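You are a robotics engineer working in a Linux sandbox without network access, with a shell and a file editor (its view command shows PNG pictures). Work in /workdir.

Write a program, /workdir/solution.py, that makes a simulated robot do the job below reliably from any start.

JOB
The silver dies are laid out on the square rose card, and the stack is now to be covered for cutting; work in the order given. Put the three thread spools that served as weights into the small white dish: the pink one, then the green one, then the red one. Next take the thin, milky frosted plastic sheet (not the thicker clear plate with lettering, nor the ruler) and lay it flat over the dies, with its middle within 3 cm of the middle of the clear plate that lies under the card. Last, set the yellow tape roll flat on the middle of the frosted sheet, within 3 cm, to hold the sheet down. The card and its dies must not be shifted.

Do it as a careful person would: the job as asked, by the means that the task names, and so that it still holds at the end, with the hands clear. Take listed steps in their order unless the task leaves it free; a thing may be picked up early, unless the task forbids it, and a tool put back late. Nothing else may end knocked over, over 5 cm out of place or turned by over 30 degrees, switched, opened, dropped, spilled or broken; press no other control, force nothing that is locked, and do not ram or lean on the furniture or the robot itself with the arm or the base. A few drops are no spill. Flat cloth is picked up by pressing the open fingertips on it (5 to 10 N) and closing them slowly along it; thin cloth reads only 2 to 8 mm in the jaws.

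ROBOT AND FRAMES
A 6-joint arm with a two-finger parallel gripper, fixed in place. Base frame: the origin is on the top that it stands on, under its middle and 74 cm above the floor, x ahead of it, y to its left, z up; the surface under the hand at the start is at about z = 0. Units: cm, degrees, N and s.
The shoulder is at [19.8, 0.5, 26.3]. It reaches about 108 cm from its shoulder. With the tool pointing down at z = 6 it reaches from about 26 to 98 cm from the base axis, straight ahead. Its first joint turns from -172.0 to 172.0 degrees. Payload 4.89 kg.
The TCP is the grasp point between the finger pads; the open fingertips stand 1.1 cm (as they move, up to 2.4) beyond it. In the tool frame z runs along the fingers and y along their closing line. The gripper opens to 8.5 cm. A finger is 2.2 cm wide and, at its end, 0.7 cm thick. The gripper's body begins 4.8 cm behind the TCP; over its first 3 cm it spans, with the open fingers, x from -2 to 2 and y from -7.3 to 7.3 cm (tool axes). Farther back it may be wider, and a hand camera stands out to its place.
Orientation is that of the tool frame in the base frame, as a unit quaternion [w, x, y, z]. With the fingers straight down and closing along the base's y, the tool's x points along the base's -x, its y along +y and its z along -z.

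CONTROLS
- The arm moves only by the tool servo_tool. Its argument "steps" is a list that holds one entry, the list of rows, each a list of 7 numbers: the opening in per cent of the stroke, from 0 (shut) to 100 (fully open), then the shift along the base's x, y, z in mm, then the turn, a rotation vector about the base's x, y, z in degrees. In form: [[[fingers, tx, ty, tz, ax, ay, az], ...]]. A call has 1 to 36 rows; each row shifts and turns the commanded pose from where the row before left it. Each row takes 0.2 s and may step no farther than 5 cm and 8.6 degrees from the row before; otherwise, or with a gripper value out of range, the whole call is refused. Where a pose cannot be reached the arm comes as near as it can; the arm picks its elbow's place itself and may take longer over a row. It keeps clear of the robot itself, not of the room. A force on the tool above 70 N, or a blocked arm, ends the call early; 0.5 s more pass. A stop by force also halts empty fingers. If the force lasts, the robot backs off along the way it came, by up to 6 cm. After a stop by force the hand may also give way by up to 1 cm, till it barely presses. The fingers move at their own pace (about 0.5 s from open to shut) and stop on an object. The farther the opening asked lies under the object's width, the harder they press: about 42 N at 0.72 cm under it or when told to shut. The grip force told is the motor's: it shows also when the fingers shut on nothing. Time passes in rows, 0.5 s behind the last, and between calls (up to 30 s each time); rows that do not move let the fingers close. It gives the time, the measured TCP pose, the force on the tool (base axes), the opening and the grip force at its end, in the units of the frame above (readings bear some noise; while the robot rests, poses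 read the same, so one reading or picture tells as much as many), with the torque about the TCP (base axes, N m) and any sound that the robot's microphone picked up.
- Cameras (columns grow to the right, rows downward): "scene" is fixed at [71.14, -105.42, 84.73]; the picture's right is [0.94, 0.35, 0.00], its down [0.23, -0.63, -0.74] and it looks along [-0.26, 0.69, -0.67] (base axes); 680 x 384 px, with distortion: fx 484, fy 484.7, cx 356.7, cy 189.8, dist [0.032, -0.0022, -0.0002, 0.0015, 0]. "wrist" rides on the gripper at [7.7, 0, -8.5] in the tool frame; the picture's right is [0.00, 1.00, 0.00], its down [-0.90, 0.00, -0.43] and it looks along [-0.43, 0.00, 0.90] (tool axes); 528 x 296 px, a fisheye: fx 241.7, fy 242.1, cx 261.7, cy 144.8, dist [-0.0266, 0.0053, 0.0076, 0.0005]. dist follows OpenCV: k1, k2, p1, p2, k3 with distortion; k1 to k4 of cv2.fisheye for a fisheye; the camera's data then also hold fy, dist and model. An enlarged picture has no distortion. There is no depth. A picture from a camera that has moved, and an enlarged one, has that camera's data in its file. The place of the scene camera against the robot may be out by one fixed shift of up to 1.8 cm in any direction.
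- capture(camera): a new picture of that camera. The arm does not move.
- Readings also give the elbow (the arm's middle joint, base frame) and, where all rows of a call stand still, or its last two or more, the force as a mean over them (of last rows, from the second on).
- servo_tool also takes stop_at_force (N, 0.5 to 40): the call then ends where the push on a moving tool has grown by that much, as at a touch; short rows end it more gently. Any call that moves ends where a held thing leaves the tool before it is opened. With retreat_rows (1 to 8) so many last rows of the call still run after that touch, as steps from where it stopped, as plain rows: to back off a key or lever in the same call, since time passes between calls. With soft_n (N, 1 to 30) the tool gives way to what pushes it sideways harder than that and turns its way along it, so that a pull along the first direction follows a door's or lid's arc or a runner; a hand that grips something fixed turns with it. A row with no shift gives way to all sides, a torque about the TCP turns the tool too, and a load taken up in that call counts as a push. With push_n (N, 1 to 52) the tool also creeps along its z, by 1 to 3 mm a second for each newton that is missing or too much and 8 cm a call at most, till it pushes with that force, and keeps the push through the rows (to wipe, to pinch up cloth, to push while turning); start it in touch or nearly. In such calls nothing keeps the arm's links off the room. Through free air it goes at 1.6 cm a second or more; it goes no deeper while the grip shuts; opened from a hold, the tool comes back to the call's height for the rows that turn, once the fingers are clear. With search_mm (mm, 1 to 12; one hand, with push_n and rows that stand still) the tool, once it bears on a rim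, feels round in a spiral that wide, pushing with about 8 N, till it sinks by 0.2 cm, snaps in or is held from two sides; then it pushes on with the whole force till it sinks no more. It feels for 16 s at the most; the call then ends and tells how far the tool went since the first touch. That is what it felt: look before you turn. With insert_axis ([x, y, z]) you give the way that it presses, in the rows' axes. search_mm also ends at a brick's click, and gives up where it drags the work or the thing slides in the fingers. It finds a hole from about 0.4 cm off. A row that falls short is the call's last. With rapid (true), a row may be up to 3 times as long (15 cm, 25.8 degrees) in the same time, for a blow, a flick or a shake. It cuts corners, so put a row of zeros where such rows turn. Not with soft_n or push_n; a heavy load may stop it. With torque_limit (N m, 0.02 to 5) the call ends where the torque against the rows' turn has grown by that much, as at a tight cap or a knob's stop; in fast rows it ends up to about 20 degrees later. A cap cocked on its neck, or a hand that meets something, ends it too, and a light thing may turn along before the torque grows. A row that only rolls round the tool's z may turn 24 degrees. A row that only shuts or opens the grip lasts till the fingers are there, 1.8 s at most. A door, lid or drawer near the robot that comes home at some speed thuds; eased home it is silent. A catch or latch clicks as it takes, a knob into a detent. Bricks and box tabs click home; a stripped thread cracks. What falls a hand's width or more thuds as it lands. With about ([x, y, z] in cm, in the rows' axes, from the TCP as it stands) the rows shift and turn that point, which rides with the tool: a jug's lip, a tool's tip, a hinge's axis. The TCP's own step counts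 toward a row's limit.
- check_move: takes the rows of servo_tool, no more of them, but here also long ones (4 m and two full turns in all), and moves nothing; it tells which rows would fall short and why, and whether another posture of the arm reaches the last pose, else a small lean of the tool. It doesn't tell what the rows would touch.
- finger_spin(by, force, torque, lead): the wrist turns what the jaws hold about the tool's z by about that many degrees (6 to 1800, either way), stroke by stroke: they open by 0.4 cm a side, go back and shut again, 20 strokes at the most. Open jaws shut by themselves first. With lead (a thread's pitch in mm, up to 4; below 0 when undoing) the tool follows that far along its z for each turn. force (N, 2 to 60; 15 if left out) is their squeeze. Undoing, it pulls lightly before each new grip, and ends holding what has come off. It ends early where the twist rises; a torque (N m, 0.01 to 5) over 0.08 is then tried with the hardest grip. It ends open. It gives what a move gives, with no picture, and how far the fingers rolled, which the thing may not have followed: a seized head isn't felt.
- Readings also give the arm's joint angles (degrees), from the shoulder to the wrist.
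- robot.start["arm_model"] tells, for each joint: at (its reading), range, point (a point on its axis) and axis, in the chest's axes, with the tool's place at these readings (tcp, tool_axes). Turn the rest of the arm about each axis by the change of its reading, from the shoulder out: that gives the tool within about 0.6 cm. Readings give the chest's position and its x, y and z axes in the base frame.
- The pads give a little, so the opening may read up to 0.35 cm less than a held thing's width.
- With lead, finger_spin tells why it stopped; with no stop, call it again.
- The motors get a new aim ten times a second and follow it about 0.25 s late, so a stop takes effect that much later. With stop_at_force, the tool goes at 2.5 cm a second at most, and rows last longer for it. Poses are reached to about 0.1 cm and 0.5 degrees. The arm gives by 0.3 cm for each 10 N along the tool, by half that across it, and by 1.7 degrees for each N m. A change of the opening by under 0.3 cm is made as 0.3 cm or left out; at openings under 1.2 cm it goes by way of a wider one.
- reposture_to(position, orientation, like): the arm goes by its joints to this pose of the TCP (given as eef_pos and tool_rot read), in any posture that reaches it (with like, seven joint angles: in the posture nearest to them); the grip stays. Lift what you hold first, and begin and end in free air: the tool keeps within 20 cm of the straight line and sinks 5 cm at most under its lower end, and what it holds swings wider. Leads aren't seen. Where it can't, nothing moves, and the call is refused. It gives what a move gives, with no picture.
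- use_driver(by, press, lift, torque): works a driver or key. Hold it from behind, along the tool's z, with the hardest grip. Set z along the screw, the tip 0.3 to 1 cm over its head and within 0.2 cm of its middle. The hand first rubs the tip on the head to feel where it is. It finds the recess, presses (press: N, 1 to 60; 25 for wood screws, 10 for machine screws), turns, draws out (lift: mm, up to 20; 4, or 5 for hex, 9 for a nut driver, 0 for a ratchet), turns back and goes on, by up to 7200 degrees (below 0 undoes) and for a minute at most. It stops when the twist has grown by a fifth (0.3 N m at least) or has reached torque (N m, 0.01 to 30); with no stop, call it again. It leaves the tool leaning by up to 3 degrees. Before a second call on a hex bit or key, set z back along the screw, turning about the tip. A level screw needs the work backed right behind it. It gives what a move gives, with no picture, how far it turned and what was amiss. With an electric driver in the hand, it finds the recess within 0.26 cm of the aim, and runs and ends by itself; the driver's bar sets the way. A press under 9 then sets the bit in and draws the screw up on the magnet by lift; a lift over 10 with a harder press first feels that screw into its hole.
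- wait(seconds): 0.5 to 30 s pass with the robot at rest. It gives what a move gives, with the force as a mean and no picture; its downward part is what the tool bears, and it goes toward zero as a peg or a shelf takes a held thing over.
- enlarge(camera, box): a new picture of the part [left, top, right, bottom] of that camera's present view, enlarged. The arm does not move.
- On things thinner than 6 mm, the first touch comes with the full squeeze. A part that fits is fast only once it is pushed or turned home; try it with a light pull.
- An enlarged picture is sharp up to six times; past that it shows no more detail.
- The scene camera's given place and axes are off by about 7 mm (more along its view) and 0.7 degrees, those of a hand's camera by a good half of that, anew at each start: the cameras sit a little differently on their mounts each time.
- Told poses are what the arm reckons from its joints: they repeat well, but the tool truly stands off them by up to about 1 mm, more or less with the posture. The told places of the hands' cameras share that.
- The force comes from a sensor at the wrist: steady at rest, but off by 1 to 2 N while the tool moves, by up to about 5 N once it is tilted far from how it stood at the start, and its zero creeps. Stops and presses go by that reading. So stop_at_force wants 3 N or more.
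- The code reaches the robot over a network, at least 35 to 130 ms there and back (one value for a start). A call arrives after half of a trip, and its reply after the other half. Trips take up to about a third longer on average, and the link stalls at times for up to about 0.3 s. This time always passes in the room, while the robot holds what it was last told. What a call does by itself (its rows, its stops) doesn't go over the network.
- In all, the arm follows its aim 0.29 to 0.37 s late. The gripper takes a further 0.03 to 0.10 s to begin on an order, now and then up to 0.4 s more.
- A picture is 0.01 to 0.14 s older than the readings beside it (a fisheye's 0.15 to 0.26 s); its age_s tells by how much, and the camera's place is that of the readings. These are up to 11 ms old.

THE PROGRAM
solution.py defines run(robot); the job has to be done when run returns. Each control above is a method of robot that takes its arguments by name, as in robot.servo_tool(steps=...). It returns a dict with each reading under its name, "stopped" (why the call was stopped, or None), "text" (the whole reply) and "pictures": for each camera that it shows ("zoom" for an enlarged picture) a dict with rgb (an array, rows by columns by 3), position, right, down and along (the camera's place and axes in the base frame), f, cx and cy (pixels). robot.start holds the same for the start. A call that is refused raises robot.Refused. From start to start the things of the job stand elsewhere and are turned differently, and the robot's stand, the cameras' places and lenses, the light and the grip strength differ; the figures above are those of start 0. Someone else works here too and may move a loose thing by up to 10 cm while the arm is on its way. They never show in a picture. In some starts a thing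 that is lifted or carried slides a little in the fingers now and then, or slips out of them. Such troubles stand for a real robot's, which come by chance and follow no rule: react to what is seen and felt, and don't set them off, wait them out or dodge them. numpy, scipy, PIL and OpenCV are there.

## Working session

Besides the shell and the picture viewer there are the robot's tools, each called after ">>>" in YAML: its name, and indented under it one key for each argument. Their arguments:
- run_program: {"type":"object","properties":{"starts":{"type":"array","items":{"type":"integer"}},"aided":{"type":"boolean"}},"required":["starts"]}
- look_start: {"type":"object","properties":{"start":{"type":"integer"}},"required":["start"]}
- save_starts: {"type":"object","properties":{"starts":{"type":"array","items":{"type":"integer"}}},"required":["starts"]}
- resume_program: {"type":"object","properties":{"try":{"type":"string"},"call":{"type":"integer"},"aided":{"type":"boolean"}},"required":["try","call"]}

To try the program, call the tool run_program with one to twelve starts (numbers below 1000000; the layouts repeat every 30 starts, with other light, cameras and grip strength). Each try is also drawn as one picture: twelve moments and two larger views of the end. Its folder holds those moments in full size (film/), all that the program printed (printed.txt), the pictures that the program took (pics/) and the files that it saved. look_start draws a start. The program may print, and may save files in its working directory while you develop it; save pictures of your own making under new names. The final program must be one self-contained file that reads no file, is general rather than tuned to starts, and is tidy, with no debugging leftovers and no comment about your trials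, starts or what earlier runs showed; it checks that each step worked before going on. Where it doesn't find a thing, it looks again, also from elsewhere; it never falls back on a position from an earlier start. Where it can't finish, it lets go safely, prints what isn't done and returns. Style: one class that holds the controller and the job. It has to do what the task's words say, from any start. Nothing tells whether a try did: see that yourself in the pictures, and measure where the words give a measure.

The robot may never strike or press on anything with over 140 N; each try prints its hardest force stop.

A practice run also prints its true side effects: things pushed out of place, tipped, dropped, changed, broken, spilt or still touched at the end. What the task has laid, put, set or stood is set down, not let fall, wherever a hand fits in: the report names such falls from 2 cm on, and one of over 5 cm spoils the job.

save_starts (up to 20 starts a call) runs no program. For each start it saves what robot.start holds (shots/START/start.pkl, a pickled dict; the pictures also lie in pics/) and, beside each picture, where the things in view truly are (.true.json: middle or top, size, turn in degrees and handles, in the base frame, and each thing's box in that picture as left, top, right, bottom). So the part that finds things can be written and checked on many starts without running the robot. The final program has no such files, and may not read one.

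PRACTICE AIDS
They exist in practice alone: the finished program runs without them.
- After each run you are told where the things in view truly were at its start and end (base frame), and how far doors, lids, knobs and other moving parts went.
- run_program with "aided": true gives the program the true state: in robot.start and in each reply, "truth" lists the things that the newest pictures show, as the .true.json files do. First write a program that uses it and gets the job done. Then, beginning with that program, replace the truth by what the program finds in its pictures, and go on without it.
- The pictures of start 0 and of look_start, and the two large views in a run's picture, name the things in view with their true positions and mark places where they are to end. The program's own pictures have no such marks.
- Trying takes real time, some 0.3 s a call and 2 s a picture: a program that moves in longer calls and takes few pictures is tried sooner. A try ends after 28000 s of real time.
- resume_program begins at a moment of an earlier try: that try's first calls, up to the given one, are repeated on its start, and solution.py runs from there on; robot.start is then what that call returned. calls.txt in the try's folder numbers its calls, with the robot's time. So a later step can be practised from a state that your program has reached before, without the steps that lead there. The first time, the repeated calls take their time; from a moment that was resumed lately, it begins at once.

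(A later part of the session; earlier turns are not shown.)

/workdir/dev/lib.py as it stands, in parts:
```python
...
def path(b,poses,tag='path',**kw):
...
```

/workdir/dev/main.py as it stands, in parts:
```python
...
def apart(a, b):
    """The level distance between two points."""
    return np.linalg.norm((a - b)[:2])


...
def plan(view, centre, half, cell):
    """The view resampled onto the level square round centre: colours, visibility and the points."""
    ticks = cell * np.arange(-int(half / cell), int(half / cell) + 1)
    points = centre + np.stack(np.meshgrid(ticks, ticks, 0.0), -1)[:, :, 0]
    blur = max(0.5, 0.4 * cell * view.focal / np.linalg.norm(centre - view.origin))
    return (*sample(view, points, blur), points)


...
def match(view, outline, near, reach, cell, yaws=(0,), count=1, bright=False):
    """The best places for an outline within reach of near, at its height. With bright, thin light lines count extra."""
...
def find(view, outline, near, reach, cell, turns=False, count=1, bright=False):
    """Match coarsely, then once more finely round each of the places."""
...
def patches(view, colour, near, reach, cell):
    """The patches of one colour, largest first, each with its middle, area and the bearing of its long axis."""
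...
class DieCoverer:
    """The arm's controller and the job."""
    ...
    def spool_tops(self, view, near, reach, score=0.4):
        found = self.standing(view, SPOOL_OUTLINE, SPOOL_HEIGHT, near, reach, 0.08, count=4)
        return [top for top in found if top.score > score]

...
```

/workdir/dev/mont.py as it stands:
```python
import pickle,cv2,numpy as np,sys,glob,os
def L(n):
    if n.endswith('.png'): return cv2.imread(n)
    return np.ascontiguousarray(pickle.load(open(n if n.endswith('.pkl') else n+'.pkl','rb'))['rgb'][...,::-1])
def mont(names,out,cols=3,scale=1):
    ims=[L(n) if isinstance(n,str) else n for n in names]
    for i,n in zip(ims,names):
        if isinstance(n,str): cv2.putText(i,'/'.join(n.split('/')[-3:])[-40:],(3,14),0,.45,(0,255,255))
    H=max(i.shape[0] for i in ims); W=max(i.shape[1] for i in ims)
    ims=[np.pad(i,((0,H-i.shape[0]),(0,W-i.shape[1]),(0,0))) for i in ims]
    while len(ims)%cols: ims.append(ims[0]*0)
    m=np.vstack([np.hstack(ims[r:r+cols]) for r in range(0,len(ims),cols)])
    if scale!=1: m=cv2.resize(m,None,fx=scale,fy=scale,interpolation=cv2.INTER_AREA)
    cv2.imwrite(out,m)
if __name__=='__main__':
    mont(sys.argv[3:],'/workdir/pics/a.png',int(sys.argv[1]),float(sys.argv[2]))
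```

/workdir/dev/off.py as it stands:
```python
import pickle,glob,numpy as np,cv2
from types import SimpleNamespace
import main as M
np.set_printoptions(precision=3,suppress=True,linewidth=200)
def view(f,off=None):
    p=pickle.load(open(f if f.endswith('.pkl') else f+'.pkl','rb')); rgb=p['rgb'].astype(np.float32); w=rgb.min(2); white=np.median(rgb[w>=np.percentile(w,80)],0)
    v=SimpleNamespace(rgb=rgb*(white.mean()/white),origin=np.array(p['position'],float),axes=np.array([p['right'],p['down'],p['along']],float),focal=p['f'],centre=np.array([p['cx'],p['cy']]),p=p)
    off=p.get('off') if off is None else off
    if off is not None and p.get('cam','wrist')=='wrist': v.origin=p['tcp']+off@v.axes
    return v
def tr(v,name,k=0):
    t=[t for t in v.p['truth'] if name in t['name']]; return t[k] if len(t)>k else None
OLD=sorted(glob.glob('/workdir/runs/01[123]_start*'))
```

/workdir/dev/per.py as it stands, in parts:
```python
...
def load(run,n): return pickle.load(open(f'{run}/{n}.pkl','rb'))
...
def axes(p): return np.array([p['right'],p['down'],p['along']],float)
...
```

```bash
cd /workdir/dev && cat > rp.py <<'EOF'
import json,glob,numpy as np,cv2,sys
from types import SimpleNamespace
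import main as M
np.set_printoptions(precision=2,suppress=True,linewidth=200)
def pview(f):
    j=json.load(open(f[:-4]+'.json')); rgb=cv2.imread(f)[...,::-1].astype(np.float32); w=rgb.min(2); white=np.median(rgb[w>=np.percentile(w,80)],0)
    return SimpleNamespace(rgb=np.ascontiguousarray(rgb*(white.mean()/white)),origin=np.array(j['position'],float),axes=np.array([j['right'],j['down'],j['along']],float),focal=j['f'],centre=np.array([j['cx'],j['cy']]))
def pics(run): return sorted(glob.glob(f'/workdir/runs/{run}/pics/*_zoom.png'))
def job():
    j=M.DieCoverer.__new__(M.DieCoverer); j.seen={}; j.pivot=np.array([0,0,26.3]); return j
def hit(v,z=0): return v.origin-v.axes[2]*(v.origin[2]-z)/v.axes[2,2]
EOF
python3 - <<'EOF'
from rp import *
P=pics('030_start585'); j=job()
true=np.array([69.9,-48.2,0.45])
for k,f in enumerate(P[:52]):
    v=pview(f); h=hit(v)
    if k==0:
        print([ (p.at,p.area) for p in M.patches(v,'magenta',h,65,0.5)[:3]]); continue
    if M.apart(h,true)<22:
        fs=M.find(v,M.SHEET_OUTLINE,true,10,0.2,turns=True,count=2,bright=True)
        print(f[-12:],h[:2],v.origin,[(x.at[:2],x.yaw,round(float(x.score),2)) for x in fs],[(t.at,round(float(t.score),2)) for t in j.spool_tops(v,true,11.45,0.2)])
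EOF
python3 mont.py 3 0.8 ../runs/030_start585/pics/001_zoom.png ../runs/030_start585/pics/004_zoom.png ../runs/030_start585/pics/125_zoom.png
```

```text
[(array([ 68.03, -45.83,   0.  ]), 491.75)]
004_zoom.png [ 73.82 -50.01] [ 60.36 -40.15  35.4 ] [(array([ 70.02, -42.71]), np.float64(178.0), 0.3), (array([ 69.8 , -50.62]), np.float64(178.0), 0.28)] [(array([ 67.7 , -48.86,   4.3 ]), 0.83), (array([ 74.1, -51.3,   4.3]), 0.81), (array([ 71.26, -41.64,   4.3 ]), 0.61), (array([ 67.09, -48.01,   4.3 ]), 0.29)]
007_zoom.png [ 71.43 -48.16] [ 57.85 -38.26  35.44] [(array([ 69.85, -42.74]), np.float64(-1.5), 0.32), (array([ 69.71, -50.57]), np.float64(179.0), 0.3)] [(array([ 74.07, -51.31,   4.3 ]), 0.88), (array([ 67.64, -48.87,   4.3 ]), 0.83), (array([ 71.21, -41.62,   4.3 ]), 0.6), (array([ 66.97, -48.01,   4.3 ]), 0.27)]
012_zoom.png [ 55.6  -64.53] [ 45.18 -51.11  35.36] [(array([ 69.31, -48.54]), np.float64(178.5), 0.27), (array([ 69.03, -56.75]), np.float64(177.5), 0.17)] [(array([ 67.27, -48.96,   4.3 ]), 0.71)]
017_zoom.png [ 52.61 -39.83] [ 39.69 -28.81  35.34] [(array([ 69.32, -42.45]), np.float64(-1.5), 0.24), (array([ 69.17, -50.39]), np.float64(178.0), 0.22)] [(array([ 67.29, -48.75,   4.3 ]), 0.68), (array([ 70.81, -41.49,   4.3 ]), 0.49), (array([ 66.76, -39.97,   4.3 ]), 0.23), (array([ 69.97, -44.15,   4.3 ]), 0.22)]
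111_zoom.png [ 68.62 -34.29] [ 53.69 -26.14  35.37] [(array([ 69.65, -50.36]), np.float64(178.5), 0.29), (array([ 69.8 , -42.53]), np.float64(-1.0), 0.26)] [(array([ 74.13, -51.26,   4.3 ]), 0.84), (array([ 67.71, -48.8 ,   4.3 ]), 0.7), (array([ 71.29, -41.55,   4.3 ]), 0.52), (array([ 68.83, -39.72,   4.3 ]), 0.25)]
116_zoom.png [ 86.77 -42.7 ] [ 71.73 -34.79  35.33] [(array([ 69.95, -50.57]), np.float64(177.5), 0.3), (array([ 70.28, -42.69]), np.float64(177.5), 0.25)] [(array([ 74.21, -51.3 ,   4.3 ]), 0.83), (array([ 67.85, -48.87,   4.3 ]), 0.81), (array([ 71.41, -41.64,   4.3 ]), 0.66), (array([ 71.11, -40.68,   4.3 ]), 0.22)]
118_zoom.png [ 54.07 -52.58] [ 42.78 -40.01  35.38] [(array([ 73.1 , -46.61]), np.float64(87.5), 0.25), (array([ 64.3 , -46.32]), np.float64(89.0), 0.18)] [(array([ 70.88, -41.61,   4.3 ]), 0.66), (array([ 67.38, -41.71,   4.3 ]), 0.21)]
123_zoom.png [ 73.73 -61.16] [ 61.16 -49.9   35.39] [(array([ 69.42, -49.15]), np.float64(179.5), 0.33), (array([ 69.39, -55.57]), np.float64(0.5), 0.2)] [(array([ 73.68, -51.31,   4.3 ]), 0.81), (array([ 70.94, -41.66,   4.3 ]), 0.69), (array([ 67.34, -48.88,   4.3 ]), 0.68), (array([ 69.45, -42.62,   4.3 ]), 0.25)]
125_zoom.png [ 75.55 -52.43] [ 62.07 -42.38  35.38] [(array([ 69.94, -42.8 ]), np.float64(178.0), 0.32), (array([ 69.74, -50.71]), np.float64(178.5), 0.29)] [(array([ 67.62, -48.92,   4.3 ]), 0.88), (array([ 74.01, -51.34,   4.3 ]), 0.82), (array([ 71.19, -41.69,   4.3 ]), 0.68), (array([ 67.2 , -48.38,   4.3 ]), 0.28)]
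131_zoom.png [ 71.15 -48.98] [ 57.64 -38.9   35.42] [(array([ 69.87, -42.74]), np.float64(-1.5), 0.31), (array([ 69.66, -50.63]), np.float64(178.5), 0.3)] [(array([ 73.99, -51.32,   4.3 ]), 0.85), (array([ 67.58, -48.89,   4.3 ]), 0.82), (array([ 71.15, -41.66,   4.3 ]), 0.58), (array([ 66.83, -48.15,   4.3 ]), 0.28)]
133_zoom.png [ 71.3  -51.19] [ 60.61 -42.83  18.94] [(array([ 73.66, -46.54]), np.float64(87.5), 0.25), (array([ 65.58, -46.18]), np.float64(87.5), 0.19)] [(array([ 73.97, -51.37,   4.3 ]), 0.83), (array([ 67.59, -48.93,   4.3 ]), 0.73), (array([ 71.14, -41.75,   4.3 ]), 0.65)]
```

View /workdir/pics/a.png

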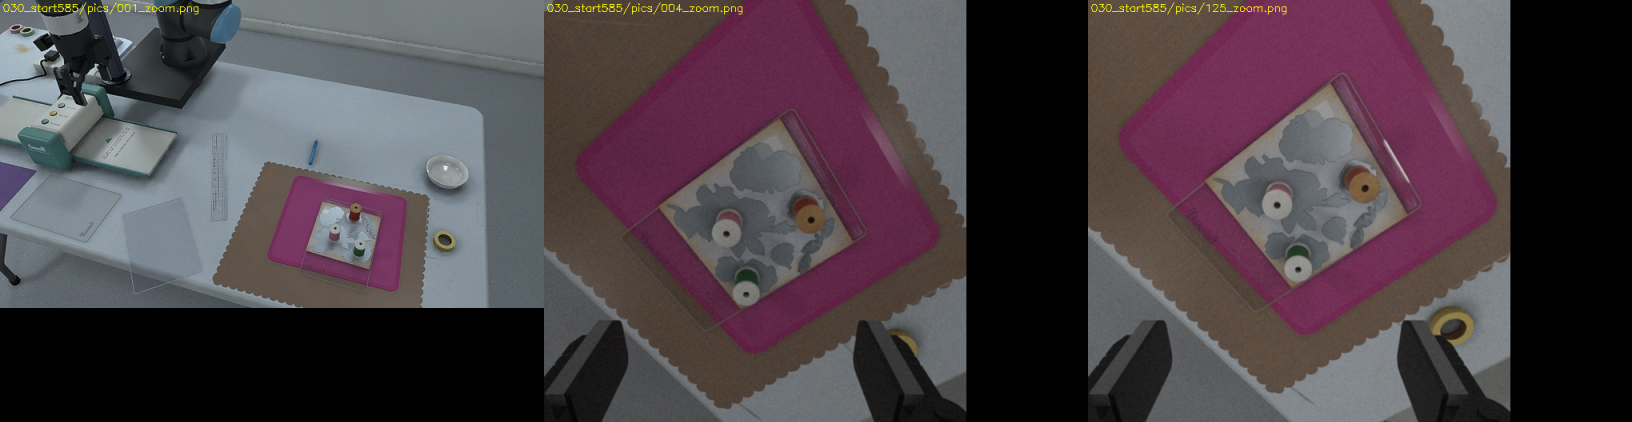

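```bash
cd /workdir/dev && cp main.py main_v3.py && cat main.py hook.py > ../solution.py
```

```text
(no output)
```

>>> run_program:
  starts: [585,678]
  aided: true

```text
start 585: the program ran to its end; ended at 370 s after 220 calls; force stops 0; side effects: none; picture: runs/031_start585/film.png
truly, at the start (base frame, cm): thread spool middle [67.7, -48.3, 2.8], turned 0.0 degrees; small white dish middle [92.6, -20.5, 1.8], turned 99.0 degrees; thread spool middle [74.1, -50.7, 2.8], turned 0.0 degrees; thread spool middle [71.3, -41.0, 2.8], turned 0.0 degrees; frosted plastic shim middle [27.6, -61.0, 0.0], turned 38.0 degrees; stack of plate, topper and dies top [69.9, -48.2, 0.7], turned -1.0 degrees; washi tape roll middle [93.3, -41.6, 0.8], turned 156.0 degrees; cutter power button middle [-14.4, -42.3, 11.9], slid to -0.0 (shut 0.0, open 0.2); cutter pause button middle [-14.4, -38.8, 11.9], slid to -0.0 (shut 0.0, open 0.2); cutter reverse button middle [-14.4, -35.2, 11.9], slid to -0.0 (shut 0.0, open 0.2); smooth top plate middle [-0.5, -58.5, 0.2], turned 89.0 degrees; die cutting machine middle [-13.0, -36.5, 6.1], turned 0.0 degrees; clear grid ruler middle [32.6, -36.5, 0.1], turned 113.0 degrees
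truly, at the end (base frame, cm): thread spool middle [91.0, -20.6, 2.9], turned 55.0 degrees; small white dish middle [92.6, -20.5, 1.8], turned 99.0 degrees; thread spool middle [93.4, -18.9, 2.9], turned 50.0 degrees; thread spool middle [93.5, -21.8, 2.9], turned -23.0 degrees; frosted plastic shim middle [70.5, -48.1, 0.7], turned -4.0 degrees; stack of plate, topper and dies top [69.9, -48.2, 0.7], turned -1.0 degrees; washi tape roll middle [70.7, -48.3, 1.5], turned 156.0 degrees; double rose die middle [65.7, -42.2, 0.6], turned -2.0 degrees; low-tack tape piece middle [64.1, -40.5, 0.6], turned 0.0 degrees; rose spray die middle [67.9, -48.0, 0.6], turned -2.0 degrees; pink rose topper card middle [69.9, -46.1, 0.6], turned -2.0 degrees; pink silicone mat middle [68.7, -44.2, 0.1], turned 0.0 degrees; brown non-stick liner middle [66.6, -47.6, 0.0], turned 0.0 degrees; single rose die middle [71.4, -41.0, 0.6], turned -2.0 degrees; scored cutting plate middle [69.9, -48.2, 0.4], turned -1.0 degrees; rosebud die middle [74.8, -45.8, 0.6], turned -2.0 degrees
truly, parts that move: cutter power button slides from 0 (shut) to 2 (open) mm: -0 at the start, -0 to -0 on the way, -0 at the end; cutter pause button slides from 0 (shut) to 2 (open) mm: -0 at the start, -0 to -0 on the way, -0 at the end; cutter reverse button slides from 0 (shut) to 2 (open) mm: -0 at the start, -0 to -0 on the way, -0 at the end
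Done.

start 678: the program ran to its end; ended at 300 s after 169 calls; force stops 0; side effects: none; picture: runs/031_start678/film.png
truly, at the start (base frame, cm): thread spool middle [62.7, -48.3, 2.8], turned 0.0 degrees; small white dish middle [70.8, -2.1, 1.8], turned -63.0 degrees; thread spool middle [69.1, -50.7, 2.8], turned 0.0 degrees; thread spool middle [66.3, -41.0, 2.8], turned 0.0 degrees; frosted plastic shim middle [22.6, -61.0, 0.0], turned 38.0 degrees; stack of plate, topper and dies top [64.9, -48.2, 0.7], turned -1.0 degrees; washi tape roll middle [93.1, -39.0, 0.8], turned 136.0 degrees; double rose die middle [60.7, -42.2, 0.6], turned -2.0 degrees; blue ball stylus middle [50.8, -20.6, 0.5], turned 3.0 degrees; pink silicone mat middle [63.7, -44.2, 0.1], turned 0.0 degrees; brown non-stick liner middle [61.6, -47.6, 0.0], turned 0.0 degrees; single rose die middle [66.4, -41.0, 0.6], turned -2.0 degrees; rose spray die middle [62.9, -48.0, 0.6], turned -2.0 degrees; pink rose topper card middle [64.9, -46.1, 0.6], turned -2.0 degrees; scored cutting plate middle [64.9, -48.2, 0.4], turned -1.0 degrees; clear grid ruler middle [27.6, -36.5, 0.1], turned 113.0 degrees
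truly, at the end (base frame, cm): thread spool middle [69.4, -2.8, 2.9], turned 72.0 degrees; small white dish middle [70.9, -2.2, 1.8], turned -64.0 degrees; thread spool middle [71.3, -0.5, 2.9], turned 62.0 degrees; thread spool middle [72.2, -3.3, 3.1], turned -14.0 degrees; frosted plastic shim middle [65.9, -48.6, 0.7], turned -5.0 degrees; stack of plate, topper and dies top [64.9, -48.2, 0.7], turned -1.0 degrees; washi tape roll middle [65.9, -48.5, 1.5], turned 135.0 degrees; double rose die middle [60.7, -42.2, 0.6], turned -2.0 degrees; low-tack tape piece middle [59.1, -40.5, 0.6], turned 0.0 degrees; rose spray die middle [62.9, -48.0, 0.6], turned -2.0 degrees; pink rose topper card middle [64.9, -46.1, 0.6], turned -2.0 degrees; pink silicone mat middle [63.7, -44.2, 0.1], turned 0.0 degrees; single rose die middle [66.4, -41.0, 0.6], turned -2.0 degrees; brown non-stick liner middle [61.6, -47.6, 0.0], turned 0.0 degrees; scored cutting plate middle [64.9, -48.2, 0.4], turned -1.0 degrees; rosebud die middle [69.8, -45.8, 0.6], turned -2.0 degrees
Done.
```

```bash
cd /workdir/runs && grep -v MOVED 031_start585/log.txt | grep -v SPOOLS | awk '/^1 /{f=1} /^10 /{f=0} /^90 /{f=1} /^111 /{f=0} f' | cut -c1-200; tail -1 031_start585/log.txt; echo; grep -v MOVED 031_start678/log.txt | grep -v SPOOLS | awk '/^74 /{f=1} /^130 /{f=0} f' | grep -v 'swing' | cut -c1-220; tail -1 031_start678/log.txt
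```

```text
1 locate/places_to_look/hints/picture PIC scene
2 locate/look/swing 2.1 p [35.91, -53.88, 32.09] F [0.7, -0.6, -0.5] gap 8.51 
3 locate/look/swing 4.0 p [66.5, -44.59, 26.99] F [-0.2, 0.2, -1.1] gap 8.51 
4 locate/look/picture PIC wrist
      find 11.4 [ 69.89 -42.75]178:0.30 [ 69.61 -50.66]178:0.28
   see plate []
5 locate/look/swing 6.3 p [63.97, -42.72, 26.95] F [0.3, 0.5, 0.0] gap 8.51 
6 locate/look/picture PIC wrist
      find 11.4 [ 69.83 -42.77]-2:0.32 [ 69.69 -50.62]179:0.29
   see plate []
7 locate/look/swing 9.1 p [78.46, -48.76, 26.26] F [0.4, -0.8, -0.9] gap 8.51 
8 locate/look/picture PIC wrist
      find 11.4 [ 70.11 -48.34]179:0.37 [ 97.49 -56.56]0:0.27
   see plate []
9 locate/look/swing 12.7 p [49.83, -57.15, 26.99] F [-0.2, -0.4, -0.7] gap 8.51 
90 locate/look/swing 147.0 p [60.3, -29.86, 27.03] F [0.6, 0.1, 0.0] gap 8.51 
91 locate/look/picture PIC wrist
      find 11.4 [ 70.09 -42.46]-2:0.28 [ 64.72 -46.26]89:0.19
   see plate []
92 locate/look/swing 150.1 p [95.38, -25.21, 24.62] F [0.1, 0.5, -0.3] gap 8.51 
93 locate/look/picture PIC wrist
      find 11.4 [100.97 -18.54]90:0.18 [100.96 -32.73]92:0.16
   see plate []
94 locate/look/swing 152.8 p [78.49, -38.35, 27.01] F [0.7, -0.1, -1.4] gap 8.51 
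95 locate/look/picture PIC wrist
      find 11.4 [ 69.78 -50.13]178:0.36 [ 69.97 -42.51]178:0.31
   see plate []
96 locate/look/swing 156.1 p [47.79, -45.76, 27.04] F [1.2, -0.4, 0.2] gap 8.51 
97 locate/look/picture PIC wrist
      find 11.4 [ 64.69 -46.11]88:0.22 [ 54.43 -55.85]0:0.19
   see plate []
98 locate/look/swing 159.3 p [88.6, -42.6, 24.76] F [0.3, 0.5, -0.2] gap 8.51 
99 locate/look/picture PIC wrist
      find 11.4 [ 97.24 -59.81]90:0.21 [ 97.1  -42.84]90:0.18
   see plate []
100 locate/look/swing 161.9 p [66.78, -55.08, 27.0] F [0.8, 0.6, -0.6] gap 8.51 
101 locate/look/picture PIC wrist
      find 11.4 [ 69.78 -48.39]179:0.58 [ 69.69 -55.74]0:0.27
      find 1.4 [ 74.23 -50.91]0:0.79 [ 67.67 -48.46]0:0.70 [ 71.34 -41.02]0:0.70 [ 73.14 -50.98]0:0.30
   see plate [(array([ 69.78, -48.39,   0.45]), 179.0, 0.58)]
102 locate/look/swing 164.5 p [68.17, -47.18, 27.03] F [0.1, -0.7, -0.1] gap 8.51 
103 locate/look/picture PIC wrist
      find 11.4 [ 70.1  -48.18]-1:0.59
      find 1.4 [ 67.82 -48.27]0:0.87 [ 74.26 -50.7 ]0:0.83 [ 71.41 -40.98]0:0.69 [ 67.38 -47.74]0:0.28
   see plate [(array([ 70.1 , -48.18,   0.45]), -1.0, 0.59)]
104 clear_spools/dish_holds/locate/places_to_look/hints/picture PIC scene
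105 clear_spools/dish_holds/locate/look/swing 167.1 p [84.32, -20.61, 27.06] F [-0.1, 0.3, -0.6] gap 8.51 
106 clear_spools/dish_holds/locate/look/picture PIC wrist
      find 5.6 [ 92.86 -20.49]0:0.68 [ 92.04 -22.44]0:0.14 [ 90.82 -20.24]0:0.12
   see dish [(array([ 92.86, -20.49,   3.45]), 0.0, 0.68)]
      find 1.4 [ 88.14 -19.94]0:0.14 [ 93.06 -16.53]0:0.14 [ 90.93 -24.08]0:0.12 [ 94.35 -23.54]0:0.12
107 clear_spools/take_spool/locate/look/swing 169.8 p [63.73, -43.32, 26.96] F [1.0, 1.3, -0.5] gap 8.51 
108 clear_spools/take_spool/locate/look/picture PIC wrist
      find 1.4 [ 74.21 -50.79]0:0.86 [ 67.76 -48.34]0:0.82 [ 71.35 -41.05]0:0.59 [ 67.01 -47.56]0:0.28
   see pink [(array([ 67.76, -48.34,   5.  ]), 0.0, 0.82)]
109 clear_spools/take_spool/move 172.8 p [67.67, -48.41, 12.07] F [1.2, 0.0, -0.4] gap 4.72 
110 clear_spools/take_spool/spot/picture PIC wrist
      find 1.4 [ 67.64 -48.31]0:0.73 [ 66.67 -47.5 ]0:0.19 [ 68.57 -49.83]0:0.18 [ 66.51 -47.  ]0:0.15
   see pink [(array([ 67.64, -48.31,   5.  ]), 0.0, 0.73)]
offset [  0.53  -3.11 -11.82] cpu 72.768825546

74 cover_dies/locate/places_to_look/hints/picture PIC scene
76 cover_dies/locate/look/picture PIC wrist
      find 11.4 [105.62 -27.09]0:0.41 [105.6  -16.49]0:0.31
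      find 11.4 [105.67 -26.83]180:0.50 [105.65 -16.43]0:0.38
   see sheet []
78 cover_dies/locate/look/picture PIC wrist
      find 11.4 [ 83.81 -75.69]90:0.30 [ 72.87 -60.19]90:0.18
      find 11.4 [ 87.59 -79.37]0:0.41 [ 81.12 -76.28]90:0.39
   see sheet []
80 cover_dies/locate/look/picture PIC wrist
      find 11.4 [ 90.51 -59.87]90:0.28 [ 90.72 -48.35]94:0.23
      find 11.4 [ 92.34 -56.38]0:0.41 [ 90.62 -49.  ]92:0.30
   see sheet []
82 cover_dies/locate/look/picture PIC wrist
      find 11.4 [107.22 -17.06]0:0.25 [105.63  -8.77]0:0.21
      find 11.4 [105.71 -16.59]180:0.44 [105.67   1.07]0:0.37
   see sheet []
84 cover_dies/locate/look/picture PIC wrist
      find 11.4 [ 64.79 -48.19]-0:0.50 [ 64.72 -55.65]0:0.32
      find 11.4 [ 64.81 -48.18]-0:0.62 [ 64.74 -56.69]0:0.49
   see sheet []
86 cover_dies/locate/look/picture PIC wrist
      find 11.4 [ 64.85 -48.08]179:0.63 [ 64.73 -55.61]0:0.35
      find 11.4 [ 64.91 -42.23]-0:0.76 [ 64.82 -49.9 ]179:0.64
   see sheet []
88 cover_dies/locate/look/picture PIC wrist
      find 11.4 [101.11 -36.05]180:0.23 [101.2  -58.96]180:0.23
      find 11.4 [106.26 -36.16]180:0.29 [100.37 -58.67]171:0.23
   see sheet []
90 cover_dies/locate/look/picture PIC wrist
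      find 11.4 [ 99.82 -30.79]180:0.27 [115.79 -33.09]180:0.24
      find 11.4 [106.04 -30.95]180:0.29 [ 98.24 -30.66]0:0.29
   see sheet []
92 cover_dies/locate/look/picture PIC wrist
      find 11.4 [ 95.92 -37.  ]90:0.27 [ 95.93 -44.65]90:0.25
      find 11.4 [ 95.89 -36.99]90:0.34 [105.85 -33.34]180:0.28
   see sheet []
94 cover_dies/locate/look/picture PIC wrist
      find 11.4 [103.4  -21.75]0:0.24 [99.65  1.93]90:0.20
      find 11.4 [109.81 -25.47]89:0.30 [103.46 -21.78]0:0.27
   see sheet []
96 cover_dies/locate/look/picture PIC wrist
      find 11.4 [ 89.26 -34.  ]90:0.25 [ 67.48 -38.41]92:0.23
      find 11.4 [ 67.49 -38.36]92:0.42 [ 68.72 -19.12]1:0.28
   see sheet []
98 cover_dies/locate/look/picture PIC wrist
      find 11.4 [ 91.04 -49.07]90:0.23 [ 91.02 -41.82]90:0.18
      find 11.4 [ 92.57 -56.75]0:0.36 [ 90.91 -48.58]90:0.31
   see sheet []
100 cover_dies/locate/look/picture PIC wrist
      find 11.4 [95.66 -1.37]180:0.28 [95.02 -9.96]180:0.26
      find 11.4 [90.23  2.75]-0:0.39 [73.21  2.77]0:0.28
   see sheet []
102 cover_dies/locate/look/picture PIC wrist
      find 11.4 [ 64.77 -48.27]179:0.60 [ 70.65 -42.31]2:0.28
      find 11.4 [ 64.82 -42.37]-0:0.76 [ 64.74 -50.03]179:0.63
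   see sheet []
104 cover_dies/locate/look/picture PIC wrist
      find 11.4 [100.25   5.53]90:0.23 [100.07  21.34]87:0.19
      find 11.4 [90.64  2.56]0:0.38 [98.04 21.43]88:0.24
   see sheet []
106 cover_dies/locate/look/picture PIC wrist
      find 11.4 [ 61.92 -22.91]92:0.25 [ 68.37 -19.04]1:0.16
      find 11.4 [ 61.63 -22.87]91:0.35 [ 68.33 -18.97]2:0.29
   see sheet []
108 cover_dies/locate/look/picture PIC wrist
      find 11.4 [ 83.52 -75.58]90:0.28 [ 64.82 -56.43]0:0.25
      find 11.4 [ 81.19 -76.12]90:0.40 [ 64.83 -56.95]0:0.35
   see sheet []
110 cover_dies/locate/look/picture PIC wrist
      find 11.4 [ 56.02 -42.22]1:0.29 [ 41.75 -36.  ]112:0.26
      find 11.4 [ 55.99 -42.18]0:0.51 [ 40.44 -39.6 ]0:0.31
   see sheet []
112 cover_dies/locate/look/picture PIC wrist
      find 11.4 [75.53  2.96]176:0.18 [69.09  2.84]7:0.16
      find 11.4 [73.48  2.67]180:0.34 [57.95  2.59]0:0.29
   see sheet []
114 cover_dies/locate/look/picture PIC wrist
      find 11.4 [91.56 21.95]90:0.26 [91.35 12.58]93:0.16
      find 11.4 [88.86 21.95]90:0.34 [73.36  2.76]180:0.29
   see sheet []
117 cover_dies/locate/look/picture PIC wrist
      find 11.4 [ 64.86 -56.33]1:0.31 [ 60.87 -50.32]91:0.23
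      find 11.4 [ 64.89 -56.74]1:0.47 [ 60.81 -50.31]91:0.38
   see sheet []
120 cover_dies/locate/look/picture PIC wrist
      find 11.4 [97.98 22.9 ]90:0.24 [101.74  38.39]0:0.22
      find 11.4 [95.7  21.86]88:0.23 [95.72 38.07]90:0.16
   see sheet []
123 cover_dies/locate/look/picture PIC wrist
      find 11.4 [ 51.82 -79.31]0:0.16 [ 61.05 -79.27]0:0.15
      find 11.4 [ 51.77 -80.13]0:0.24 [ 60.11 -80.09]0:0.23
   see sheet []
125 cover_dies/locate/look/picture PIC wrist
      find 11.4 [ 22.73 -60.8 ]38:0.41 [ 23.63 -42.81]22:0.26
      find 11.4 [ 22.75 -60.81]38:0.65 [ 30.79 -56.4 ]0:0.32
   see sheet [(array([ 22.73, -60.8 ,   0.05]), 38.0, 0.41), (array([ 22.75, -60.81,   0.05]), 38.5, 0.65)]
127 cover_dies/locate/look/picture PIC wrist
      find 11.4 [ 22.53 -61.  ]38:0.50
      find 11.4 [ 22.54 -61.01]38:0.76
   see sheet [(array([ 22.53, -61.  ,   0.05]), 38.5, 0.5), (array([ 22.54, -61.01,   0.05]), 38.0, 0.76)]
      find 15.0 [ 36.19 -68.19]90:0.84 [ 16.54 -68.12]90:0.81 [ 24.68 -68.14]90:0.78 [  9.46 -68.2 ]90:0.65 [ 13.3  -61.82]38:0.59 [ 30.91 -59.11]38:0.59 [ 26.49 -53.55]38:0.59 [ 38.34 -52.31]0:0.41
128 cover_dies/take_sheet/set_gap 216.8 p [22.2, -58.9, 26.99] F [0.2, 0.1, 0.3] gap 3.78 
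offset [ -0.19  -3.   -10.8 ] cpu 69.853810706
```

```bash
cd /workdir/dev && cat > pl.py <<'EOF'
from off import *
import os,sys
from multiprocessing import Pool
def truth_plate(v):
    t=tr(v,'stack of plate'); 
    if t is None: return None
    c=t.get('top') or t.get('centre'); return np.array([c[0],c[1],M.PLATE_HEIGHT])
def collect():
    out=[]; seen=set()
    for d in sorted(glob.glob('/workdir/runs/0[123]*_start*'),reverse=True):
        s=int(d.split('start')[1])
        if s in seen or not os.path.exists(d+'/log.txt'): continue
        fs=[]; T=None
        for f in sorted(glob.glob(d+'/p*.pkl'))[:60]:
            p=pickle.load(open(f,'rb'))
            if 'who' not in p or 'cam' not in p: break
            if 'clear_spools' in p['who'] and 'take_spool/locate' not in p['who'] and 'dish_holds' not in p['who']: break
            v=SimpleNamespace(p=p)
            if p.get('truth') and T is None: T=truth_plate(v)
            if p['cam']=='wrist': fs.append(f)
        if T is not None and fs:
            seen.add(s)
            for f in fs:
                v=view(f); h=v.origin-v.axes[2]*v.origin[2]/v.axes[2,2]
                if M.apart(h,T)<16: out.append((f,T))
    return out
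if __name__=='__main__':
    C=collect(); pickle.dump(C,open('plviews.pk','wb')); print(len(C),len({f.split('/')[3] for f,_ in C}))
    def one(a):
        f,T=a; v=view(f)
        c=M.match(v,M.SHEET_OUTLINE,T,0.7,0.2,[-2,0],1,True); fi=M.match(v,M.SHEET_OUTLINE,T,0.7,0.08,np.arange(-3,1.1,.5),1,True)
        got=M.find(v,M.SHEET_OUTLINE,T+[1,1,0],12,0.2,turns=True,count=2,bright=True)
        return f[14:],c[0].score,fi[0].score,[(round(M.apart(g.at,T),1),round(float(g.score),2)) for g in got]
    with Pool(os.cpu_count()) as P:
        for r in sorted(P.map(one,C),key=lambda r:r[2]): print(r[0],'coarse %.2f fine %.2f'%r[1:3],[(float(a),b) for a,b in r[3]])
EOF
nproc; time python3 pl.py | head -70
```

```text
2
57 36
031_start585/p004.pkl coarse 0.38 fine 0.29 [(5.5, 0.3), (2.5, 0.28)]
026_start85/p003.pkl coarse 0.37 fine 0.34 [(1.4, 0.5), (9.9, 0.26)]
031_start585/p006.pkl coarse 0.41 fine 0.36 [(5.4, 0.32), (2.4, 0.3)]
025_start48/p005.pkl coarse 0.33 fine 0.36 [(6.4, 0.32), (1.6, 0.28)]
031_start585/p091.pkl coarse 0.30 fine 0.39 [(1.9, 0.33), (5.7, 0.28)]
025_start48/p003.pkl coarse 0.39 fine 0.39 [(6.2, 0.32), (1.8, 0.3)]
031_start585/p097.pkl coarse 0.36 fine 0.43 [(0.2, 0.43), (10.6, 0.22)]
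025_start46/p003.pkl coarse 0.47 fine 0.44 [(6.1, 0.36), (1.8, 0.35)]
017_start1/p003.pkl coarse 0.47 fine 0.44 [(6.0, 0.39), (1.8, 0.35)]
027_start59/p003.pkl coarse 0.46 fine 0.46 [(6.1, 0.38), (1.7, 0.37)]
025_start56/p003.pkl coarse 0.42 fine 0.47 [(0.3, 0.47), (10.3, 0.22)]
028_start35/p003.pkl coarse 0.51 fine 0.48 [(1.1, 0.76), (8.9, 0.36)]
022_start43/p003.pkl coarse 0.50 fine 0.49 [(0.4, 0.5), (10.6, 0.29)]
028_start36/p003.pkl coarse 0.47 fine 0.51 [(6.2, 0.42), (1.5, 0.38)]
018_start32/p003.pkl coarse 0.45 fine 0.52 [(6.1, 0.43), (1.6, 0.38)]
027_start30/p003.pkl coarse 0.42 fine 0.52 [(0.5, 0.52), (10.3, 0.23)]
018_start37/p003.pkl coarse 0.47 fine 0.53 [(0.2, 0.53), (11.2, 0.23)]
025_start51/p003.pkl coarse 0.48 fine 0.53 [(0.3, 0.53), (10.7, 0.23)]
031_start585/p108.pkl coarse 0.48 fine 0.53 [(0.2, 0.53), (10.5, 0.22)]
017_start12/p003.pkl coarse 0.48 fine 0.53 [(0.2, 0.53), (7.1, 0.25)]
025_start49/p003.pkl coarse 0.47 fine 0.54 [(0.5, 0.54), (10.0, 0.2)]
027_start30/p005.pkl coarse 0.46 fine 0.55 [(0.1, 0.55), (7.3, 0.26)]
028_start36/p008.pkl coarse 0.49 fine 0.57 [(0.1, 0.57), (10.6, 0.26)]
018_start37/p005.pkl coarse 0.54 fine 0.58 [(0.3, 0.58), (7.3, 0.28)]
025_start45/p003.pkl coarse 0.53 fine 0.58 [(0.5, 0.58), (8.2, 0.26)]
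031_start585/p101.pkl coarse 0.45 fine 0.58 [(0.2, 0.58), (7.5, 0.27)]
028_start75/p004.pkl coarse 0.47 fine 0.59 [(0.4, 0.59), (10.2, 0.23)]
031_start585/p103.pkl coarse 0.51 fine 0.60 [(0.2, 0.6), (7.3, 0.27)]
025_start51/p005.pkl coarse 0.53 fine 0.60 [(0.1, 0.6), (7.3, 0.28)]
028_start75/p009.pkl coarse 0.48 fine 0.60 [(0.2, 0.6), (7.3, 0.27)]
018_start44/p003.pkl coarse 0.54 fine 0.61 [(0.4, 0.6), (10.2, 0.25)]
031_start678/p003.pkl coarse 0.51 fine 0.62 [(0.5, 0.62), (10.9, 0.26)]
017_start19/p003.pkl coarse 0.49 fine 0.62 [(0.2, 0.61), (10.1, 0.19)]
028_start58/p008.pkl coarse 0.54 fine 0.62 [(0.2, 0.62), (7.5, 0.29)]
028_start58/p003.pkl coarse 0.53 fine 0.63 [(0.4, 0.63), (10.8, 0.25)]
024_start40/p003.pkl coarse 0.52 fine 0.63 [(0.1, 0.63), (7.4, 0.28)]
025_start55/p003.pkl coarse 0.51 fine 0.64 [(0.3, 0.64), (10.3, 0.25)]
017_start8/p003.pkl coarse 0.48 fine 0.64 [(0.1, 0.64), (7.9, 0.32)]
025_start48/p007.pkl coarse 0.50 fine 0.64 [(0.0, 0.63), (7.8, 0.26)]
022_start39/p003.pkl coarse 0.54 fine 0.65 [(0.2, 0.65), (10.5, 0.2)]
018_start41/p003.pkl coarse 0.51 fine 0.65 [(0.2, 0.65), (10.4, 0.3)]
026_start81/p003.pkl coarse 0.54 fine 0.66 [(0.7, 0.66), (11.4, 0.26)]
031_start678/p008.pkl coarse 0.55 fine 0.66 [(0.1, 0.65), (10.6, 0.25)]
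025_start47/p003.pkl coarse 0.52 fine 0.66 [(0.2, 0.66), (10.9, 0.28)]
025_start54/p003.pkl coarse 0.55 fine 0.67 [(0.5, 0.67), (8.5, 0.29)]
018_start34/p003.pkl coarse 0.51 fine 0.68 [(0.2, 0.68), (10.8, 0.29)]
018_start34/p005.pkl coarse 0.55 fine 0.72 [(0.2, 0.71), (7.4, 0.33)]
026_start57/p003.pkl coarse 0.58 fine 0.72 [(0.7, 0.72), (8.2, 0.33)]
025_start52/p003.pkl coarse 0.56 fine 0.73 [(0.3, 0.72), (9.7, 0.22)]
026_start85/p005.pkl coarse 0.58 fine 0.73 [(0.3, 0.73), (7.6, 0.35)]
025_start50/p003.pkl coarse 0.60 fine 0.74 [(0.3, 0.74), (7.8, 0.31)]
018_start44/p005.pkl coarse 0.59 fine 0.75 [(0.4, 0.76), (7.7, 0.35)]
028_start35/p008.pkl coarse 0.58 fine 0.76 [(0.4, 0.76), (8.4, 0.35)]
018_start41/p005.pkl coarse 0.59 fine 0.77 [(0.3, 0.76), (8.1, 0.38)]
018_start33/p003.pkl coarse 0.62 fine 0.78 [(0.1, 0.79), (10.8, 0.27)]
025_start53/p003.pkl coarse 0.62 fine 0.80 [(0.4, 0.8), (10.3, 0.23)]
025_start55/p005.pkl coarse 0.61 fine 0.81 [(0.2, 0.81), (7.9, 0.38)]
real	0m53.437s
user	1m31.899s
sys	0m1.276s
```

```bash
cd /workdir/dev && cat > pl2.py <<'EOF'
from off import *
import os
def offs(d):
    for f in sorted(glob.glob(d+'/p*.pkl'))[1:8]:
        o=pickle.load(open(f,'rb')).get('off')
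        if o is not None: return o
C=pickle.load(open('plviews.pk','rb'))
C=[(f,T,offs(os.path.dirname(f))) for f,T,*_ in C]
pickle.dump(C,open('plviews.pk','wb'))
from multiprocessing import Pool
def one(a):
    f,T,o=a; v=view(f,o)
    c=M.match(v,M.SHEET_OUTLINE,T,0.7,0.2,[-2,0],1,True); fi=M.match(v,M.SHEET_OUTLINE,T,0.7,0.08,np.arange(-3,1.1,.5),1,True)
    got=M.find(v,M.SHEET_OUTLINE,T+[1,1,0],12,0.2,turns=True,count=2,bright=True)
    return f[14:],c[0].score,fi[0].score,[(round(M.apart(g.at,T),1),round(float(g.score),2)) for g in got]
with Pool(2) as P:
    for r in sorted(P.map(one,C),key=lambda r:r[2])[:30]: print(r[0],'coarse %.2f fine %.2f'%r[1:3],[(float(a),b) for a,b in r[3]])
EOF
time python3 pl2.py; python3 - <<'EOF'
from off import *
from mont import mont
C=pickle.load(open('plviews.pk','rb'))
ims=[]
for f,T,o in C:
    if any(k in f for k in('start585/p006','start585/p103','025_start48/p005','025_start48/p007','025_start53/p003','017_start1/p003')):
        v=view(f,o); im,ins,pts=M.plan(v,T,14,0.05); im=np.clip(im*1.6,0,255).astype(np.uint8)[::-1,:,::-1].copy(); cv2.putText(im,f[14:],(3,14),0,.5,(0,255,255)); ims.append(im)
mont(ims,'/workdir/pics/a.png',3)
EOF
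```

```text
031_start585/p091.pkl coarse 0.30 fine 0.39 [(1.9, 0.33), (5.7, 0.28)]
031_start585/p097.pkl coarse 0.36 fine 0.43 [(0.2, 0.43), (10.6, 0.22)]
031_start585/p004.pkl coarse 0.47 fine 0.50 [(0.2, 0.51), (7.4, 0.26)]
027_start30/p003.pkl coarse 0.42 fine 0.51 [(0.1, 0.51), (10.6, 0.23)]
025_start48/p005.pkl coarse 0.41 fine 0.52 [(0.1, 0.52), (10.8, 0.25)]
025_start56/p003.pkl coarse 0.44 fine 0.52 [(0.3, 0.52), (10.5, 0.24)]
031_start585/p108.pkl coarse 0.48 fine 0.53 [(0.2, 0.53), (10.5, 0.22)]
025_start51/p003.pkl coarse 0.49 fine 0.53 [(0.1, 0.53), (10.6, 0.24)]
031_start585/p006.pkl coarse 0.47 fine 0.54 [(0.2, 0.54), (10.5, 0.23)]
027_start30/p005.pkl coarse 0.46 fine 0.55 [(0.1, 0.55), (7.3, 0.26)]
018_start37/p003.pkl coarse 0.49 fine 0.55 [(0.2, 0.54), (10.5, 0.26)]
028_start36/p003.pkl coarse 0.48 fine 0.55 [(0.1, 0.55), (10.6, 0.25)]
017_start1/p003.pkl coarse 0.50 fine 0.56 [(0.2, 0.56), (7.3, 0.26)]
017_start12/p003.pkl coarse 0.50 fine 0.56 [(0.1, 0.57), (7.1, 0.26)]
024_start40/p003.pkl coarse 0.51 fine 0.57 [(0.1, 0.57), (7.6, 0.29)]
025_start49/p003.pkl coarse 0.48 fine 0.57 [(0.2, 0.57), (10.4, 0.24)]
028_start36/p008.pkl coarse 0.49 fine 0.57 [(0.1, 0.57), (10.6, 0.26)]
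018_start37/p005.pkl coarse 0.54 fine 0.58 [(0.3, 0.58), (7.3, 0.28)]
031_start585/p101.pkl coarse 0.45 fine 0.58 [(0.2, 0.58), (7.5, 0.27)]
031_start585/p103.pkl coarse 0.51 fine 0.60 [(0.2, 0.6), (7.3, 0.27)]
025_start51/p005.pkl coarse 0.53 fine 0.60 [(0.1, 0.6), (7.3, 0.28)]
028_start75/p009.pkl coarse 0.48 fine 0.60 [(0.2, 0.6), (7.3, 0.27)]
028_start75/p004.pkl coarse 0.48 fine 0.60 [(0.3, 0.6), (10.4, 0.24)]
025_start48/p003.pkl coarse 0.48 fine 0.61 [(0.0, 0.61), (10.7, 0.26)]
018_start32/p003.pkl coarse 0.47 fine 0.61 [(0.1, 0.6), (10.6, 0.24)]
017_start19/p003.pkl coarse 0.50 fine 0.61 [(0.2, 0.61), (10.6, 0.23)]
028_start58/p003.pkl coarse 0.53 fine 0.62 [(0.2, 0.62), (10.4, 0.25)]
028_start58/p008.pkl coarse 0.54 fine 0.62 [(0.2, 0.62), (7.5, 0.29)]
017_start8/p003.pkl coarse 0.51 fine 0.62 [(0.1, 0.62), (7.6, 0.33)]
026_start81/p003.pkl coarse 0.55 fine 0.62 [(0.3, 0.62), (10.8, 0.27)]
real	0m40.916s
user	1m12.336s
sys	0m0.953s
```

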